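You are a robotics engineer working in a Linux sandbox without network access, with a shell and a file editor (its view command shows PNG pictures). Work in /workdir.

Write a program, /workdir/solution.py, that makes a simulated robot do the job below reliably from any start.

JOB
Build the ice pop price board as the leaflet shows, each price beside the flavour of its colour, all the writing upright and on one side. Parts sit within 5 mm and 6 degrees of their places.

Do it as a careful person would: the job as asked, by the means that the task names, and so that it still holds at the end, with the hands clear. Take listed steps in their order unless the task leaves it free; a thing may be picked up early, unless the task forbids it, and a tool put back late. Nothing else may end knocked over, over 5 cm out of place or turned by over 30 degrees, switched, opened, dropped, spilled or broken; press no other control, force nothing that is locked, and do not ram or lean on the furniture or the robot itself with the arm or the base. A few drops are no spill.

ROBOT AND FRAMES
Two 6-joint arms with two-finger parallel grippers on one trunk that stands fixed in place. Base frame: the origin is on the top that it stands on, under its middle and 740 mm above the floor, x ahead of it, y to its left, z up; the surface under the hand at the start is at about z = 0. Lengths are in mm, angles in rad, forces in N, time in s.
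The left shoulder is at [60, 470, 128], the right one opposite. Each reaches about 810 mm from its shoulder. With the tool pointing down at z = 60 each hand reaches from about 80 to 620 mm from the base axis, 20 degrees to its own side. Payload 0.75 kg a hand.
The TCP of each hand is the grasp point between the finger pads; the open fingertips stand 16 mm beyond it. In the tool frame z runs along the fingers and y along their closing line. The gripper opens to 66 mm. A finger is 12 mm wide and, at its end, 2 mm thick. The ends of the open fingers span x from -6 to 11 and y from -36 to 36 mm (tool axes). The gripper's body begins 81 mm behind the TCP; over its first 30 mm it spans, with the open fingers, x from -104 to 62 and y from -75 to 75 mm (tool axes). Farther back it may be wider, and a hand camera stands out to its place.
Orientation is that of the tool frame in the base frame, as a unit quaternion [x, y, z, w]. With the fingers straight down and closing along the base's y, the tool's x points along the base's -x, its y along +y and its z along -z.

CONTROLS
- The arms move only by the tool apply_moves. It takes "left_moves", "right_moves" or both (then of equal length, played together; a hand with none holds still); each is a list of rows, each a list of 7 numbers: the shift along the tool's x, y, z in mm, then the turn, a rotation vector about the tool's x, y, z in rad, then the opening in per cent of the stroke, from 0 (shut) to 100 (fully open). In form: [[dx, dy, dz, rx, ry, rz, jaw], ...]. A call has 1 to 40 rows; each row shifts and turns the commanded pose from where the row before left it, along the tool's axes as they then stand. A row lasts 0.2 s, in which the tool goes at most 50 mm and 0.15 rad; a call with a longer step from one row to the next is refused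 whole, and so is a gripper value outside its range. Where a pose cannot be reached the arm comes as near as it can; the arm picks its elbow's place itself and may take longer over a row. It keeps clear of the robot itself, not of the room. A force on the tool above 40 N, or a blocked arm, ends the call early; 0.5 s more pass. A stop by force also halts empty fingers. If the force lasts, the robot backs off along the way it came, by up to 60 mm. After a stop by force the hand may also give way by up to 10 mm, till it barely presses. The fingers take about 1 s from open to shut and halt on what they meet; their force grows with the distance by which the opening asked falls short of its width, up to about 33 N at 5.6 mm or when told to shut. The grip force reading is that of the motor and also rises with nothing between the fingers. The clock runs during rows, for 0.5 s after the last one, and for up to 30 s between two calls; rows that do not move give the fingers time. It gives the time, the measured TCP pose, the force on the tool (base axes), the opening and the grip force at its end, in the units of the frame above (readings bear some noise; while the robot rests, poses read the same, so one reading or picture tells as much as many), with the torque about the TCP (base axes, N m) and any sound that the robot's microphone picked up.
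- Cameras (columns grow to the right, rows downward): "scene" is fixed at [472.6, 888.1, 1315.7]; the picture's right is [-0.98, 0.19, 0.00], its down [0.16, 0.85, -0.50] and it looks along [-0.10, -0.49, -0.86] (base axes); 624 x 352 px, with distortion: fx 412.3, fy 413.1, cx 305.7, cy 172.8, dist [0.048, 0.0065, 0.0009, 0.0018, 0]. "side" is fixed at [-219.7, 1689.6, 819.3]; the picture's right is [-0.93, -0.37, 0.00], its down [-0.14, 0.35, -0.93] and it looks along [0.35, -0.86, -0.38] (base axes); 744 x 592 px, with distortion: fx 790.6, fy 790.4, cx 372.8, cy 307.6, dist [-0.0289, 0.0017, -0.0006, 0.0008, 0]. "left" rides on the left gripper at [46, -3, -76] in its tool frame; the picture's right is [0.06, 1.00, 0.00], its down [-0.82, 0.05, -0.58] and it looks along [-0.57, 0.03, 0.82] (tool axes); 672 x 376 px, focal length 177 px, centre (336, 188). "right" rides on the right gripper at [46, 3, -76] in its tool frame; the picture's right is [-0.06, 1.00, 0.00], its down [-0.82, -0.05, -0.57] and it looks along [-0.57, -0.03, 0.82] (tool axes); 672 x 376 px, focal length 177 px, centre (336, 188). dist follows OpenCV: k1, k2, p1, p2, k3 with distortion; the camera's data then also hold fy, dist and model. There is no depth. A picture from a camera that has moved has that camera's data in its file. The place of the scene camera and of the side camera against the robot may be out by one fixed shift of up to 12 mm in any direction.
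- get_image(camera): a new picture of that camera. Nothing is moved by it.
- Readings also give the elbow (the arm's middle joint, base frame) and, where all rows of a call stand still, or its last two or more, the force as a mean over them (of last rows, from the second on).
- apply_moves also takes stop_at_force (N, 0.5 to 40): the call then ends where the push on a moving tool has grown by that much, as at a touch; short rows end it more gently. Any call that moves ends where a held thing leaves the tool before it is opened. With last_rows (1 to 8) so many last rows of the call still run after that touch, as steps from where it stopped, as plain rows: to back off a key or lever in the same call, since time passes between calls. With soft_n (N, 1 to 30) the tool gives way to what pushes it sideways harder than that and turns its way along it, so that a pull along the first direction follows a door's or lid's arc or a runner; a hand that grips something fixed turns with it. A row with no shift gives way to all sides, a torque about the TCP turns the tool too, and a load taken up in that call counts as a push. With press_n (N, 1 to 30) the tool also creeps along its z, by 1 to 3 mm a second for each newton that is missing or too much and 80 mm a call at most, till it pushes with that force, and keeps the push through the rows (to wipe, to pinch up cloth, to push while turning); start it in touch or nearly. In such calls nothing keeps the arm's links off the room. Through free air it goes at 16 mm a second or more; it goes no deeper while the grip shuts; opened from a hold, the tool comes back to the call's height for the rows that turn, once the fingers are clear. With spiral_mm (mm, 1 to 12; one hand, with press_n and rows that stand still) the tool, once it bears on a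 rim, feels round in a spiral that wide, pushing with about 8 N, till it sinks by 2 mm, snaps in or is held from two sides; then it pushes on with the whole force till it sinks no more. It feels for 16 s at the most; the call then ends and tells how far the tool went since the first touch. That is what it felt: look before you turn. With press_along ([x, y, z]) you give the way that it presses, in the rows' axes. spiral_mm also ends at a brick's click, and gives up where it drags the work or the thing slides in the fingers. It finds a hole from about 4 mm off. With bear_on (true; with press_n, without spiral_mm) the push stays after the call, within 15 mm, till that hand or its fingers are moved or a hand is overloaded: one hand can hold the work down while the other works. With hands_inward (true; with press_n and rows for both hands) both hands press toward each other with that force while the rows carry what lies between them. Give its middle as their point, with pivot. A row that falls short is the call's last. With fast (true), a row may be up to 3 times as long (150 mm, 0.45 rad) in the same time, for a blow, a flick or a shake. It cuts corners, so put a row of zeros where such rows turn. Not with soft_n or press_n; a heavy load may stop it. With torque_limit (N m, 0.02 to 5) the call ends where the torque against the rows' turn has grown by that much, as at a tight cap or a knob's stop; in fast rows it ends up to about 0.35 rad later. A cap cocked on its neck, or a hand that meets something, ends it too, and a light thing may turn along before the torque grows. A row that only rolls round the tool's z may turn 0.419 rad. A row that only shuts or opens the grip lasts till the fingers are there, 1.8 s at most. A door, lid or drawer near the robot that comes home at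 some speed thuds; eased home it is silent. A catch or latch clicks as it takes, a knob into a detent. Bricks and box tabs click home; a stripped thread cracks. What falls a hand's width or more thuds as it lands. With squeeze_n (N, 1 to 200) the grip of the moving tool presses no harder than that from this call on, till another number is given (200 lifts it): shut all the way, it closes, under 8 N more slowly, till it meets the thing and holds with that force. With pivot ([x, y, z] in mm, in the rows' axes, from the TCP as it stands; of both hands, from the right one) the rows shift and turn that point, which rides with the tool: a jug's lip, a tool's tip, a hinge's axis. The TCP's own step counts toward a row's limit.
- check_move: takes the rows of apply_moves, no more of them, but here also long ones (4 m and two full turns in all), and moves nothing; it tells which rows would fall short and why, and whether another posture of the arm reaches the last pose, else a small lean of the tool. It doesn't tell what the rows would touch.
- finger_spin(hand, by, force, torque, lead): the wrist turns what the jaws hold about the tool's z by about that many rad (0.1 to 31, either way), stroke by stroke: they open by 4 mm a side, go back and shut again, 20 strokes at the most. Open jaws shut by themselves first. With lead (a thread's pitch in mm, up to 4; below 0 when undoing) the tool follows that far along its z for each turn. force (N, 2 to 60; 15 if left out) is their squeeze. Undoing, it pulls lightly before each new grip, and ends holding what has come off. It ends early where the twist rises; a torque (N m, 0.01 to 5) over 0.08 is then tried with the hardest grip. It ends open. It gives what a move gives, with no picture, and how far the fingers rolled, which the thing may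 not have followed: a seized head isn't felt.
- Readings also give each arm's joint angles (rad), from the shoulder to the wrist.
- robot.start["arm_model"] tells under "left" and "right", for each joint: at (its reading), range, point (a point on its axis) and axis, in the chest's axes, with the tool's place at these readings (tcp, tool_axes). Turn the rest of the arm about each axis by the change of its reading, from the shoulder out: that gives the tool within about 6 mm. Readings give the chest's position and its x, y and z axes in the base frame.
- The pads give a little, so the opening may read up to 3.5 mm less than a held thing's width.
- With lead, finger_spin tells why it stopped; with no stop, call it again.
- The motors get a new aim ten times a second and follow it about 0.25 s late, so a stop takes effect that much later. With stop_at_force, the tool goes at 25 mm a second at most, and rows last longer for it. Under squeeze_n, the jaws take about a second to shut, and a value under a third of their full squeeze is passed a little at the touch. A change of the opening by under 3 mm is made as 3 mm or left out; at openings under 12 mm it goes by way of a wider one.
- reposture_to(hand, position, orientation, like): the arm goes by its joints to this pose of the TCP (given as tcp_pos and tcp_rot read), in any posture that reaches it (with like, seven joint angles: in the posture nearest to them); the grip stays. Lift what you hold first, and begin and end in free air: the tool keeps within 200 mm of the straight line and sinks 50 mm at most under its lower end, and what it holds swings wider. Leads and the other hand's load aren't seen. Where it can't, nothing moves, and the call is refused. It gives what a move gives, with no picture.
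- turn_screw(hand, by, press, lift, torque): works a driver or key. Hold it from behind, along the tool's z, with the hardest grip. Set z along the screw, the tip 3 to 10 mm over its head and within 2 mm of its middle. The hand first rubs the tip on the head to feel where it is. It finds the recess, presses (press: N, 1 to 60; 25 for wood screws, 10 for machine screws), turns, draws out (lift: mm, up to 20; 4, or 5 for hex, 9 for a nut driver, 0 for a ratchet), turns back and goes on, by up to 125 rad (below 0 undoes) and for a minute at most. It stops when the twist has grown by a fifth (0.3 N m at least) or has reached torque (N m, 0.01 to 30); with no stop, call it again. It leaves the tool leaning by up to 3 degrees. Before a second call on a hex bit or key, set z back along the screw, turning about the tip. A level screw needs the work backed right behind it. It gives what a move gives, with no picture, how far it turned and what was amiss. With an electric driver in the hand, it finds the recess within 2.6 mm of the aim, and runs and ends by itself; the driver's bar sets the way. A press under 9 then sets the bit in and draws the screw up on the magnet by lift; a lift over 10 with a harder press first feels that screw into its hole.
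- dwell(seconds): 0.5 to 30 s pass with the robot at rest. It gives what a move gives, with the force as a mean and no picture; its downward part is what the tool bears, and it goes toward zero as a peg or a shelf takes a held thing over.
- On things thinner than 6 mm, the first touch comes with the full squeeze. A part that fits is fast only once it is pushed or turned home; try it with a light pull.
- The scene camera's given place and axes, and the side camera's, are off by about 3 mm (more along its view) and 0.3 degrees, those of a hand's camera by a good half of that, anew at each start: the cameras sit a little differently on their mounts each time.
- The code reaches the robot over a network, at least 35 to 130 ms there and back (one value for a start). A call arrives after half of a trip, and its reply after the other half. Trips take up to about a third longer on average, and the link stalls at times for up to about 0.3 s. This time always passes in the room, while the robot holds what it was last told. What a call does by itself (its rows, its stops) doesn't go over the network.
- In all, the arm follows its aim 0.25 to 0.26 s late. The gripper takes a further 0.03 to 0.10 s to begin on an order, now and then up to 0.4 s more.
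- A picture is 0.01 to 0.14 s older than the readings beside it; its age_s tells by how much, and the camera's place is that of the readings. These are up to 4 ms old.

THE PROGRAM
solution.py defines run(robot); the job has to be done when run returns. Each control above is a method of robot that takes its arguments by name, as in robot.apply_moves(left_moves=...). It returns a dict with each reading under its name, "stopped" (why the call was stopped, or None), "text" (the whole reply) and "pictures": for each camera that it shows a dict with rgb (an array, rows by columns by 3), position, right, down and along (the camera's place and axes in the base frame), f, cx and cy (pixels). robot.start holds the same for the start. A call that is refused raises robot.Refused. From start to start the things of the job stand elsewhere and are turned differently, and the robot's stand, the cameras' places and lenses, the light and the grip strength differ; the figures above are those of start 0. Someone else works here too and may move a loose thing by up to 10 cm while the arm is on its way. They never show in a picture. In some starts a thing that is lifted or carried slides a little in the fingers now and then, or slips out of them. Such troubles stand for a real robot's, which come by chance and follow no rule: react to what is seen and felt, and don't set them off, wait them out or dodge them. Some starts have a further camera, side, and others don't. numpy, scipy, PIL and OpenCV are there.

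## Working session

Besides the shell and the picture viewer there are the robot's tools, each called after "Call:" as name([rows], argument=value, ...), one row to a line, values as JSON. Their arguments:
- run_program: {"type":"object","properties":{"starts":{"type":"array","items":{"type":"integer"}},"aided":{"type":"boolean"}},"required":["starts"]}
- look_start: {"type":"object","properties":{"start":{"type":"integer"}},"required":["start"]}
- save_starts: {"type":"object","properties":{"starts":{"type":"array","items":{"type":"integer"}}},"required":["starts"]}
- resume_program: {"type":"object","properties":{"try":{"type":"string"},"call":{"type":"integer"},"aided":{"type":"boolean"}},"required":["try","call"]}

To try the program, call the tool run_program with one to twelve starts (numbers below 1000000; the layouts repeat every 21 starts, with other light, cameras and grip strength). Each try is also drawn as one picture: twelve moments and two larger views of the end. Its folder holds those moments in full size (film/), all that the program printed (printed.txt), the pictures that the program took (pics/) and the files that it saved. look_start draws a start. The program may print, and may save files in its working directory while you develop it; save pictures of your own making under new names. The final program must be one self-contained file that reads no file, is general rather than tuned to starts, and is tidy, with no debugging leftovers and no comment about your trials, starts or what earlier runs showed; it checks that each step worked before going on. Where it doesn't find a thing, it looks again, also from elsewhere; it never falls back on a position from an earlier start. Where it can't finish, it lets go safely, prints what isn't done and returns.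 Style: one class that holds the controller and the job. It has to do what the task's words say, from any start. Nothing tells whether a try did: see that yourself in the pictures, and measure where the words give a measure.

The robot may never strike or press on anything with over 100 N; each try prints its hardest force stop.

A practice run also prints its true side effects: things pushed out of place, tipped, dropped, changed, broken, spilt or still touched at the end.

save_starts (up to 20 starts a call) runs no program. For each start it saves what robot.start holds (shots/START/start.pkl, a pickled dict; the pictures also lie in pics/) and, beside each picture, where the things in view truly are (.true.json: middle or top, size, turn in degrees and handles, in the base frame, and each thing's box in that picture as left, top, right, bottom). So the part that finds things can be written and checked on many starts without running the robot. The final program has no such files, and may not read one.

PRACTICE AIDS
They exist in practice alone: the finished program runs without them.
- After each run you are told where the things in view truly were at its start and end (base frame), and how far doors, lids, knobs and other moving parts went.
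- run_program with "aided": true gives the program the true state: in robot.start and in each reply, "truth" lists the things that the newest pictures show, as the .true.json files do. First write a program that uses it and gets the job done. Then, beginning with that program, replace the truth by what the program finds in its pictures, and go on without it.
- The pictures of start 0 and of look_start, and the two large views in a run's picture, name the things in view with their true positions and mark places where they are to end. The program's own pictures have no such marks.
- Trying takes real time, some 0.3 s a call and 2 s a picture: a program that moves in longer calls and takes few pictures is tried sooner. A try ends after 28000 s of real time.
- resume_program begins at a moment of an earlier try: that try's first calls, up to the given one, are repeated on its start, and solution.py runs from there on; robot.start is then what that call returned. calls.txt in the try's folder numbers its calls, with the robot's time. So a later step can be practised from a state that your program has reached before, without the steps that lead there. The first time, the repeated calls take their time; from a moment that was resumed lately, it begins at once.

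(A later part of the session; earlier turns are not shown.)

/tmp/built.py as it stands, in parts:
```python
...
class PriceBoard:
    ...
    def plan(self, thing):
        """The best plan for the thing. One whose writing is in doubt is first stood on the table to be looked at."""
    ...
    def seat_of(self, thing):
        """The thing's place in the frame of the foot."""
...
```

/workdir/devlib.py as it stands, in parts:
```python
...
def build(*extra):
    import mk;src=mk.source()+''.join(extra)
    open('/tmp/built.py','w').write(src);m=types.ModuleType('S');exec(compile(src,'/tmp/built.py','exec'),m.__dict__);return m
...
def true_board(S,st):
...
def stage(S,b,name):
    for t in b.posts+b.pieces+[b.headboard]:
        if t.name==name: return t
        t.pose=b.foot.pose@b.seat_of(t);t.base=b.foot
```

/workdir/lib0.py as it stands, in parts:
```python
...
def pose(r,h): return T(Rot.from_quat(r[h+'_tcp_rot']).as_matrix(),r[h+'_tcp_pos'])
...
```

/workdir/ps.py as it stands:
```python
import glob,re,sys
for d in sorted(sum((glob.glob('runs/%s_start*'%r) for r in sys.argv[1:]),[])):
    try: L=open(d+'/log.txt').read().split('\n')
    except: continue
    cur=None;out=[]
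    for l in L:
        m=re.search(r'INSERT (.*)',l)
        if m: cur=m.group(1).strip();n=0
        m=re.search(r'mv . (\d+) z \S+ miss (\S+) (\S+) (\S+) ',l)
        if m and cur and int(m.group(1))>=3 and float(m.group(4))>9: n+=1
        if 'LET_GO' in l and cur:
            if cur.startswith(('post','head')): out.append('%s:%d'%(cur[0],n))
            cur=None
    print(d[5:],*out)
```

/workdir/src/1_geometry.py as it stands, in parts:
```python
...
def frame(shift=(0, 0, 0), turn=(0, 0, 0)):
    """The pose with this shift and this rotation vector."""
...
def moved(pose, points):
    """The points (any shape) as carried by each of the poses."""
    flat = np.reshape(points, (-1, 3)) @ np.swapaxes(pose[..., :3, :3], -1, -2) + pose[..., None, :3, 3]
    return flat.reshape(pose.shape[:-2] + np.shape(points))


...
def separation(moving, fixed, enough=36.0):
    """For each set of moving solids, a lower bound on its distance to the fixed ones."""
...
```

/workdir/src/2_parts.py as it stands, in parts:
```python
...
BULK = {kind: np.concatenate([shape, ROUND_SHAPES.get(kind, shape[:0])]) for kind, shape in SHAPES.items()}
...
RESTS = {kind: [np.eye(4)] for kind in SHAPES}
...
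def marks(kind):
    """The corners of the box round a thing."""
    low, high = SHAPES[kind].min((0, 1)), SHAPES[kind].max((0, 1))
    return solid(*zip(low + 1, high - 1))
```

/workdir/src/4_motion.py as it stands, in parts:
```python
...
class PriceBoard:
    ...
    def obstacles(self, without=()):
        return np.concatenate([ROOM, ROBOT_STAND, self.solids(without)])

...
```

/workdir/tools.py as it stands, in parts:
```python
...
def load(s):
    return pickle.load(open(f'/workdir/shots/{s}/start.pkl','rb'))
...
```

Call:
run_program(starts=[78,82,76,87,69,70,71,72])

```text
start 78: the program ran to its end; ended at 1142 s after 580 calls; force stops 0; side effects: none; picture: runs/028_start78/film.png
truly, at the start (base frame, mm): price board foot middle [333.0, -141.0, 20.0], turned 101.0 degrees; grooved post middle [513.0, 32.0, 110.0], turned -93.0 degrees; grooved post middle [510.0, -38.0, 110.0], turned -93.0 degrees; grooved post middle [507.0, -108.0, 110.0], turned -93.0 degrees; coconut slat middle [360.0, 240.0, 16.0], turned -90.0 degrees; white price tile middle [101.0, -279.0, 16.0], turned -27.0 degrees; strawberry slat middle [488.0, 236.0, 16.0], turned 129.0 degrees; pink price tile middle [174.0, 11.0, 16.0], turned -112.0 degrees; mango slat middle [308.0, 153.0, 16.0], turned -83.0 degrees; yellow price tile middle [100.0, -157.0, 16.0], turned 93.0 degrees; chocolate slat middle [433.0, 117.0, 16.0], turned 1.0 degrees; brown price tile middle [481.0, -206.0, 16.0], turned -5.0 degrees; lime slat middle [210.0, 345.0, 16.0], turned 175.0 degrees; green price tile middle [410.0, -535.0, 16.0], turned -47.0 degrees; headboard middle [497.0, -421.0, 39.0], turned 169.0 degrees; post block middle [510.0, -38.0, 19.0], turned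 -93.0 degrees
truly, at the end (base frame, mm): price board foot middle [333.0, -141.0, 20.0], turned 101.0 degrees; grooved post middle [309.0, -12.0, 113.0], turned -79.0 degrees; grooved post middle [325.0, -96.0, 113.0], turned -79.0 degrees; grooved post middle [357.0, -270.0, 113.0], turned -79.0 degrees; coconut slat middle [341.0, -184.0, 184.0], turned 101.0 degrees; white price tile middle [316.0, -53.0, 184.0], turned 101.0 degrees; strawberry slat middle [341.0, -184.0, 152.0], turned 101.0 degrees; pink price tile middle [317.0, -53.0, 152.0], turned 101.0 degrees; mango slat middle [342.0, -184.0, 120.0], turned 101.0 degrees; yellow price tile middle [317.0, -54.0, 120.0], turned 101.0 degrees; chocolate slat middle [342.0, -183.0, 88.0], turned 101.0 degrees; brown price tile middle [317.0, -55.0, 88.0], turned 101.0 degrees; lime slat middle [342.0, -184.0, 56.0], turned 100.0 degrees; green price tile middle [317.0, -55.0, 56.0], turned 102.0 degrees; headboard middle [333.0, -140.0, 241.0], turned 101.0 degrees
The price board is built.

start 82: the program ran to its end; ended at 1175 s after 646 calls; force stops 0; side effects: none; picture: runs/028_start82/film.png
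truly, at the start (base frame, mm): price board foot middle [268.0, -63.0, 20.0], turned 56.0 degrees; grooved post middle [475.0, 77.0, 110.0], turned -90.0 degrees; grooved post middle [475.0, 7.0, 110.0], turned -90.0 degrees; grooved post middle [474.0, -63.0, 110.0], turned -90.0 degrees; coconut slat middle [338.0, 249.0, 16.0], turned -97.0 degrees; white price tile middle [219.0, -291.0, 16.0], turned -81.0 degrees; strawberry slat middle [496.0, 348.0, 16.0], turned -95.0 degrees; pink price tile middle [39.0, -308.0, 16.0], turned -161.0 degrees; mango slat middle [155.0, 252.0, 16.0], turned 131.0 degrees; yellow price tile middle [288.0, -334.0, 16.0], turned 103.0 degrees; chocolate slat middle [413.0, 282.0, 16.0], turned 98.0 degrees; brown price tile middle [450.0, -299.0, 16.0], turned -120.0 degrees; lime slat middle [252.0, 257.0, 16.0], turned -95.0 degrees; green price tile middle [442.0, -420.0, 16.0], turned -148.0 degrees; headboard middle [557.0, -68.0, 39.0], turned 85.0 degrees; post block middle [475.0, 7.0, 19.0], turned -90.0 degrees
truly, at the end (base frame, mm): price board foot middle [268.0, -63.0, 20.0], turned 56.0 degrees; grooved post middle [341.0, 47.0, 113.0], turned -124.0 degrees; grooved post middle [293.0, -26.0, 113.0], turned -124.0 degrees; grooved post middle [195.0, -172.0, 113.0], turned -124.0 degrees; coconut slat middle [244.0, -99.0, 184.0], turned 56.0 degrees; white price tile middle [317.0, 10.0, 184.0], turned 56.0 degrees; strawberry slat middle [244.0, -99.0, 152.0], turned 56.0 degrees; pink price tile middle [317.0, 11.0, 152.0], turned 56.0 degrees; mango slat middle [245.0, -99.0, 120.0], turned 56.0 degrees; yellow price tile middle [317.0, 11.0, 120.0], turned 56.0 degrees; chocolate slat middle [244.0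, -99.0, 88.0], turned 56.0 degrees; brown price tile middle [318.0, 11.0, 88.0], turned 57.0 degrees; lime slat middle [244.0, -99.0, 56.0], turned 56.0 degrees; green price tile middle [318.0, 11.0, 56.0], turned 56.0 degrees; headboard middle [268.0, -63.0, 241.0], turned 56.0 degrees
the brown slat has slipped out of the left hand
the headboard has slipped out of the right hand
The price board is built.

start 76: the program ran to its end; ended at 886 s after 481 calls; force stops 0; side effects: none; picture: runs/028_start76/film.png
truly, at the start (base frame, mm): price board foot middle [303.0, -30.0, 20.0], turned -90.0 degrees; grooved post middle [454.0, 44.0, 110.0], turned -96.0 degrees; grooved post middle [447.0, -26.0, 110.0], turned -96.0 degrees; grooved post middle [440.0, -95.0, 110.0], turned -96.0 degrees; coconut slat middle [268.0, 338.0, 16.0], turned -75.0 degrees; white price tile middle [612.0, -273.0, 16.0], turned -116.0 degrees; strawberry slat middle [326.0, 181.0, 16.0], turned -177.0 degrees; pink price tile middle [551.0, -383.0, 16.0], turned -67.0 degrees; mango slat middle [338.0, 341.0, 16.0], turned -98.0 degrees; yellow price tile middle [113.0, -108.0, 16.0], turned -32.0 degrees; chocolate slat middle [413.0, 387.0, 16.0], turned -102.0 degrees; brown price tile middle [308.0, -484.0, 16.0], turned 172.0 degrees; lime slat middle [110.0, 134.0, 16.0], turned -112.0 degrees; green price tile middle [258.0, -368.0, 16.0], turned -12.0 degrees; headboard middle [401.0, -300.0, 39.0], turned 91.0 degrees; post block middle [447.0, -26.0, 19.0], turned -96.0 degrees
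truly, at the end (base frame, mm): price board foot middle [303.0, -30.0, 20.0], turned -90.0 degrees; grooved post middle [303.0, 101.0, 113.0], turned -90.0 degrees; grooved post middle [303.0, -161.0, 113.0], turned -90.0 degrees; grooved post middle [303.0, -75.0, 113.0], turned -90.0 degrees; coconut slat middle [303.0, 12.0, 184.0], turned -90.0 degrees; white price tile middle [303.0, -118.0, 184.0], turned -90.0 degrees; strawberry slat middle [303.0, 13.0, 152.0], turned -90.0 degrees; pink price tile middle [303.0, -119.0, 152.0], turned -90.0 degrees; mango slat middle [303.0, 12.0, 120.0], turned -90.0 degrees; yellow price tile middle [303.0, -119.0, 120.0], turned -90.0 degrees; chocolate slat middle [303.0, 13.0, 88.0], turned -90.0 degrees; brown price tile middle [303.0, -118.0, 88.0], turned -90.0 degrees; lime slat middle [303.0, 14.0, 56.0], turned -90.0 degrees; green price tile middle [303.0, -118.0, 56.0], turned -90.0 degrees; headboard middle [304.0, -29.0, 241.0], turned -90.0 degrees; price board leaflet middle [593.0, 365.0, 133.0], turned -96.0 degrees
The price board is built.

start 87: the program ran to its end; ended at 694 s after 403 calls; force stops 0; side effects: none; picture: runs/028_start87/film.png
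truly, at the start (base frame, mm): price board foot middle [337.0, -34.0, 20.0], turned 82.0 degrees; grooved post middle [489.0, -36.0, 110.0], turned -91.0 degrees; grooved post middle [488.0, -106.0, 110.0], turned -91.0 degrees; grooved post middle [486.0, -176.0, 110.0], turned -91.0 degrees; coconut slat middle [327.0, 267.0, 16.0], turned -69.0 degrees; white price tile middle [101.0, -248.0, 16.0], turned 5.0 degrees; strawberry slat middle [483.0, 141.0, 16.0], turned -95.0 degrees; pink price tile middle [190.0, -52.0, 16.0], turned 61.0 degrees; mango slat middle [161.0, 62.0, 16.0], turned 39.0 degrees; yellow price tile middle [67.0, -82.0, 16.0], turned -30.0 degrees; chocolate slat middle [410.0, 277.0, 16.0], turned -95.0 degrees; brown price tile middle [236.0, -338.0, 16.0], turned -116.0 degrees; lime slat middle [145.0, 261.0, 16.0], turned -135.0 degrees; green price tile middle [423.0, -276.0, 16.0], turned 63.0 degrees; headboard middle [632.0, -315.0, 39.0], turned 156.0 degrees; post block middle [488.0, -106.0, 19.0], turned -91.0 degrees
truly, at the end (base frame, mm): price board foot middle [337.0, -34.0, 20.0], turned 82.0 degrees; grooved post middle [355.0, 96.0, 113.0], turned -98.0 degrees; grooved post middle [343.0, 10.0, 113.0], turned -98.0 degrees; grooved post middle [319.0, -164.0, 113.0], turned -98.0 degrees; coconut slat middle [327.0, 267.0, 16.0], turned -69.0 degrees; white price tile middle [101.0, -248.0, 16.0], turned 5.0 degrees; strawberry slat middle [483.0, 141.0, 16.0], turned -95.0 degrees; pink price tile middle [190.0, -52.0, 16.0], turned 61.0 degrees; mango slat middle [161.0, 62.0, 16.0], turned 39.0 degrees; yellow price tile middle [67.0, -82.0, 16.0], turned -30.0 degrees; chocolate slat middle [330.0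, -77.0, 88.0], turned 82.0 degrees; brown price tile middle [420.0, -133.0, 9.0], turned -65.0 degrees; lime slat middle [331.0, -77.0, 56.0], turned 82.0 degrees; green price tile middle [349.0, 54.0, 56.0], turned 81.0 degrees; headboard middle [632.0, -315.0, 39.0], turned 156.0 degrees
the green slat doesn't go in
the brown tile has slipped out of the right hand
no grasp takes the brown tile to its place
no grasp takes the brown tile to its place
no grasp takes the brown tile to its place
no grasp takes the brown tile to its place
no grasp takes the brown tile to its place
no grasp takes the brown tile to its place
no grasp takes the brown tile to its place
the brown tile can't be put in its place
Not in place: brown tile, yellow slat, yellow tile, pink slat, pink tile, white slat, white tile, headboard

start 69: the program ran to its end; ended at 1247 s after 660 calls; force stops 0; side effects: none; picture: runs/028_start69/film.png
truly, at the start (base frame, mm): price board foot middle [334.0, -64.0, 20.0], turned -90.0 degrees; grooved post middle [508.0, 20.0, 110.0], turned -75.0 degrees; grooved post middle [526.0, -48.0, 110.0], turned -75.0 degrees; grooved post middle [544.0, -115.0, 110.0], turned -75.0 degrees; coconut slat middle [520.0, 388.0, 16.0], turned 79.0 degrees; white price tile middle [345.0, -539.0, 16.0], turned 122.0 degrees; strawberry slat middle [500.0, 195.0, 16.0], turned 134.0 degrees; pink price tile middle [538.0, -305.0, 16.0], turned 55.0 degrees; mango slat middle [235.0, 364.0, 16.0], turned 80.0 degrees; yellow price tile middle [455.0, -261.0, 16.0], turned -100.0 degrees; chocolate slat middle [384.0, 373.0, 16.0], turned -61.0 degrees; brown price tile middle [138.0, -343.0, 16.0], turned 22.0 degrees; lime slat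 middle [136.0, 55.0, 16.0], turned -3.0 degrees; green price tile middle [218.0, -252.0, 16.0], turned -17.0 degrees; headboard middle [398.0, -421.0, 39.0], turned -6.0 degrees; post block middle [526.0, -48.0, 19.0], turned -75.0 degrees
truly, at the end (base frame, mm): price board foot middle [334.0, -64.0, 20.0], turned -90.0 degrees; grooved post middle [334.0, 68.0, 113.0], turned -90.0 degrees; grooved post middle [334.0, -109.0, 113.0], turned -90.0 degrees; grooved post middle [333.0, -195.0, 113.0], turned -90.0 degrees; coconut slat middle [335.0, -19.0, 184.0], turned -90.0 degrees; white price tile middle [334.0, -152.0, 184.0], turned -90.0 degrees; strawberry slat middle [335.0, -20.0, 152.0], turned -90.0 degrees; pink price tile middle [334.0, -151.0, 152.0], turned -90.0 degrees; mango slat middle [334.0, -21.0, 120.0], turned -90.0 degrees; yellow price tile middle [334.0, -153.0, 120.0], turned -90.0 degrees; chocolate slat middle [334.0, -20.0, 88.0], turned -90.0 degrees; brown price tile middle [334.0, -153.0, 88.0], turned -90.0 degrees; lime slat middle [335.0, -21.0, 56.0], turned -90.0 degrees; green price tile middle [333.0, -153.0, 56.0], turned -90.0 degrees; headboard middle [335.0, -64.0, 241.0], turned -90.0 degrees
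the post 3 doesn't show where it was
the green slat has slipped out of the left hand
The price board is built.

start 70: the program ran to its end; ended at 1026 s after 551 calls; force stops 0; side effects: none; picture: runs/028_start70/film.png
truly, at the start (base frame, mm): price board foot middle [264.0, -2.0, 20.0], turned 96.0 degrees; grooved post middle [525.0, 33.0, 110.0], turned -113.0 degrees; grooved post middle [498.0, -31.0, 110.0], turned -113.0 degrees; grooved post middle [472.0, -96.0, 110.0], turned -113.0 degrees; coconut slat middle [335.0, 393.0, 16.0], turned -90.0 degrees; white price tile middle [385.0, -122.0, 16.0], turned -94.0 degrees; strawberry slat middle [475.0, 377.0, 16.0], turned -98.0 degrees; pink price tile middle [56.0, -175.0, 16.0], turned 86.0 degrees; mango slat middle [59.0, 142.0, 16.0], turned -41.0 degrees; yellow price tile middle [381.0, -23.0, 16.0], turned 95.0 degrees; chocolate slat middle [400.0, 364.0, 16.0], turned -111.0 degrees; brown price tile middle [71.0, -67.0, 16.0], turned 75.0 degrees; lime slat middle [263.0, 367.0, 16.0], turned -101.0 degrees; green price tile middle [576.0, -203.0, 16.0], turned 82.0 degrees; headboard middle [393.0, -355.0, 39.0], turned -8.0 degrees; yellow enamel tin middle [718.0, -530.0, 38.0], turned -90.0 degrees
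truly, at the end (base frame, mm): price board foot middle [264.0, -2.0, 20.0], turned 96.0 degrees; grooved post middle [251.0, 128.0, 113.0], turned -84.0 degrees; grooved post middle [260.0, 43.0, 113.0], turned -84.0 degrees; grooved post middle [277.0, -133.0, 113.0], turned -84.0 degrees; coconut slat middle [269.0, -45.0, 184.0], turned 96.0 degrees; white price tile middle [255.0, 85.0, 184.0], turned 96.0 degrees; strawberry slat middle [269.0, -44.0, 152.0], turned 96.0 degrees; pink price tile middle [255.0, 84.0, 152.0], turned 96.0 degrees; mango slat middle [269.0, -46.0, 120.0], turned 96.0 degrees; yellow price tile middle [256.0, 85.0, 120.0], turned 96.0 degrees; chocolate slat middle [269.0, -46.0, 88.0], turned 96.0 degrees; brown price tile middle [256.0, 85.0, 88.0], turned 96.0 degrees; lime slat middle [268.0, -46.0, 56.0], turned 96.0 degrees; green price tile middle [255.0, 85.0, 56.0], turned 96.0 degrees; headboard middle [264.0, -3.0, 241.0], turned 96.0 degrees
The price board is built.

start 71: the program ran to its end; ended at 1287 s after 664 calls; force stops 0; side effects: none; picture: runs/028_start71/film.png
truly, at the start (base frame, mm): price board foot middle [281.0, -55.0, 20.0], turned -95.0 degrees; grooved post middle [512.0, 47.0, 110.0], turned -96.0 degrees; grooved post middle [505.0, -23.0, 110.0], turned -96.0 degrees; grooved post middle [498.0, -93.0, 110.0], turned -96.0 degrees; coconut slat middle [301.0, 190.0, 16.0], turned -170.0 degrees; white price tile middle [148.0, -232.0, 16.0], turned -64.0 degrees; strawberry slat middle [450.0, 379.0, 16.0], turned -179.0 degrees; pink price tile middle [91.0, 1.0, 16.0], turned 114.0 degrees; mango slat middle [240.0, 387.0, 16.0], turned 3.0 degrees;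 yellow price tile middle [493.0, -463.0, 16.0], turned -4.0 degrees; chocolate slat middle [471.0, 190.0, 16.0], turned -101.0 degrees; brown price tile middle [256.0, -441.0, 16.0], turned 168.0 degrees; lime slat middle [105.0, 128.0, 16.0], turned -50.0 degrees; green price tile middle [402.0, -308.0, 16.0], turned -70.0 degrees; headboard middle [670.0, -132.0, 39.0], turned -53.0 degrees; post block middle [505.0, -23.0, 19.0], turned -96.0 degrees
truly, at the end (base frame, mm): price board foot middle [281.0, -55.0, 20.0], turned -95.0 degrees; grooved post middle [292.0, 76.0, 113.0], turned -94.0 degrees; grooved post middle [271.0, -185.0, 113.0], turned -95.0 degrees; grooved post middle [278.0, -99.0, 113.0], turned -95.0 degrees; coconut slat middle [284.0, -12.0, 184.0], turned -95.0 degrees; white price tile middle [274.0, -141.0, 184.0], turned -95.0 degrees; strawberry slat middle [285.0, -11.0, 152.0], turned -94.0 degrees; pink price tile middle [275.0, -142.0, 152.0], turned -95.0 degrees; mango slat middle [285.0, -11.0, 120.0], turned -95.0 degrees; yellow price tile middle [275.0, -141.0, 120.0], turned -95.0 degrees; chocolate slat middle [285.0, -12.0, 88.0], turned -94.0 degrees; brown price tile middle [275.0, -142.0, 88.0], turned -95.0 degrees; lime slat middle [285.0, -11.0, 56.0], turned -94.0 degrees; green price tile middle [275.0, -143.0, 56.0], turned -94.0 degrees; headboard middle [282.0, -54.0, 241.0], turned -95.0 degrees
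the post 2 doesn't show where it was
the green tile has slipped out of the right hand
the yellow slat has slipped out of the left hand
the yellow tile has slipped out of the right hand
The price board is built.

start 72: the program ran to its end; ended at 979 s after 508 calls; force stops 0; side effects: none; picture: runs/028_start72/film.png
truly, at the start (base frame, mm): price board foot middle [286.0, 74.0, 20.0], turned -83.0 degrees; grooved post middle [418.0, 185.0, 110.0], turned -90.0 degrees; grooved post middle [418.0, 115.0, 110.0], turned -90.0 degrees; grooved post middle [418.0, 45.0, 110.0], turned -90.0 degrees; coconut slat middle [318.0, 387.0, 16.0], turned -90.0 degrees; white price tile middle [-1.0, -142.0, 16.0], turned -114.0 degrees; strawberry slat middle [412.0, 318.0, 16.0], turned -92.0 degrees; pink price tile middle [62.0, -288.0, 16.0], turned 58.0 degrees; mango slat middle [183.0, 349.0, 16.0], turned -111.0 degrees; yellow price tile middle [395.0, -140.0, 16.0], turned 160.0 degrees; chocolate slat middle [524.0, -2.0, 16.0], turned -125.0 degrees; brown price tile middle [116.0, -52.0, 16.0], turned 69.0 degrees; lime slat middle [277.0, 379.0, 16.0], turned -95.0 degrees; green price tile middle [150.0, -129.0, 16.0], turned -163.0 degrees; headboard middle [353.0, -285.0, 39.0], turned 19.0 degrees; yellow enamel tin middle [668.0, -480.0, 38.0], turned -90.0 degrees
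truly, at the end (base frame, mm): price board foot middle [286.0, 74.0, 20.0], turned -83.0 degrees; grooved post middle [270.0, 204.0, 113.0], turned 97.0 degrees; grooved post middle [292.0, 29.0, 113.0], turned -83.0 degrees; grooved post middle [302.0, -56.0, 113.0], turned -83.0 degrees; coconut slat middle [280.0, 116.0, 184.0], turned -83.0 degrees; white price tile middle [297.0, -13.0, 184.0], turned -83.0 degrees; strawberry slat middle [280.0, 116.0, 152.0], turned -83.0 degrees; pink price tile middle [297.0, -14.0, 152.0], turned -83.0 degrees; mango slat middle [281.0, 116.0, 120.0], turned -83.0 degrees; yellow price tile middle [297.0, -14.0, 120.0], turned -83.0 degrees; chocolate slat middle [280.0, 116.0, 88.0], turned -83.0 degrees; brown price tile middle [298.0, -14.0, 88.0], turned -83.0 degrees; lime slat middle [280.0, 116.0, 56.0], turned -83.0 degrees; green price tile middle [297.0, -14.0, 56.0], turned -82.0 degrees; headboard middle [286.0, 74.0, 241.0], turned -83.0 degrees; price board leaflet middle [593.0, 482.0, 133.0], turned -88.0 degrees
The price board is built.
```

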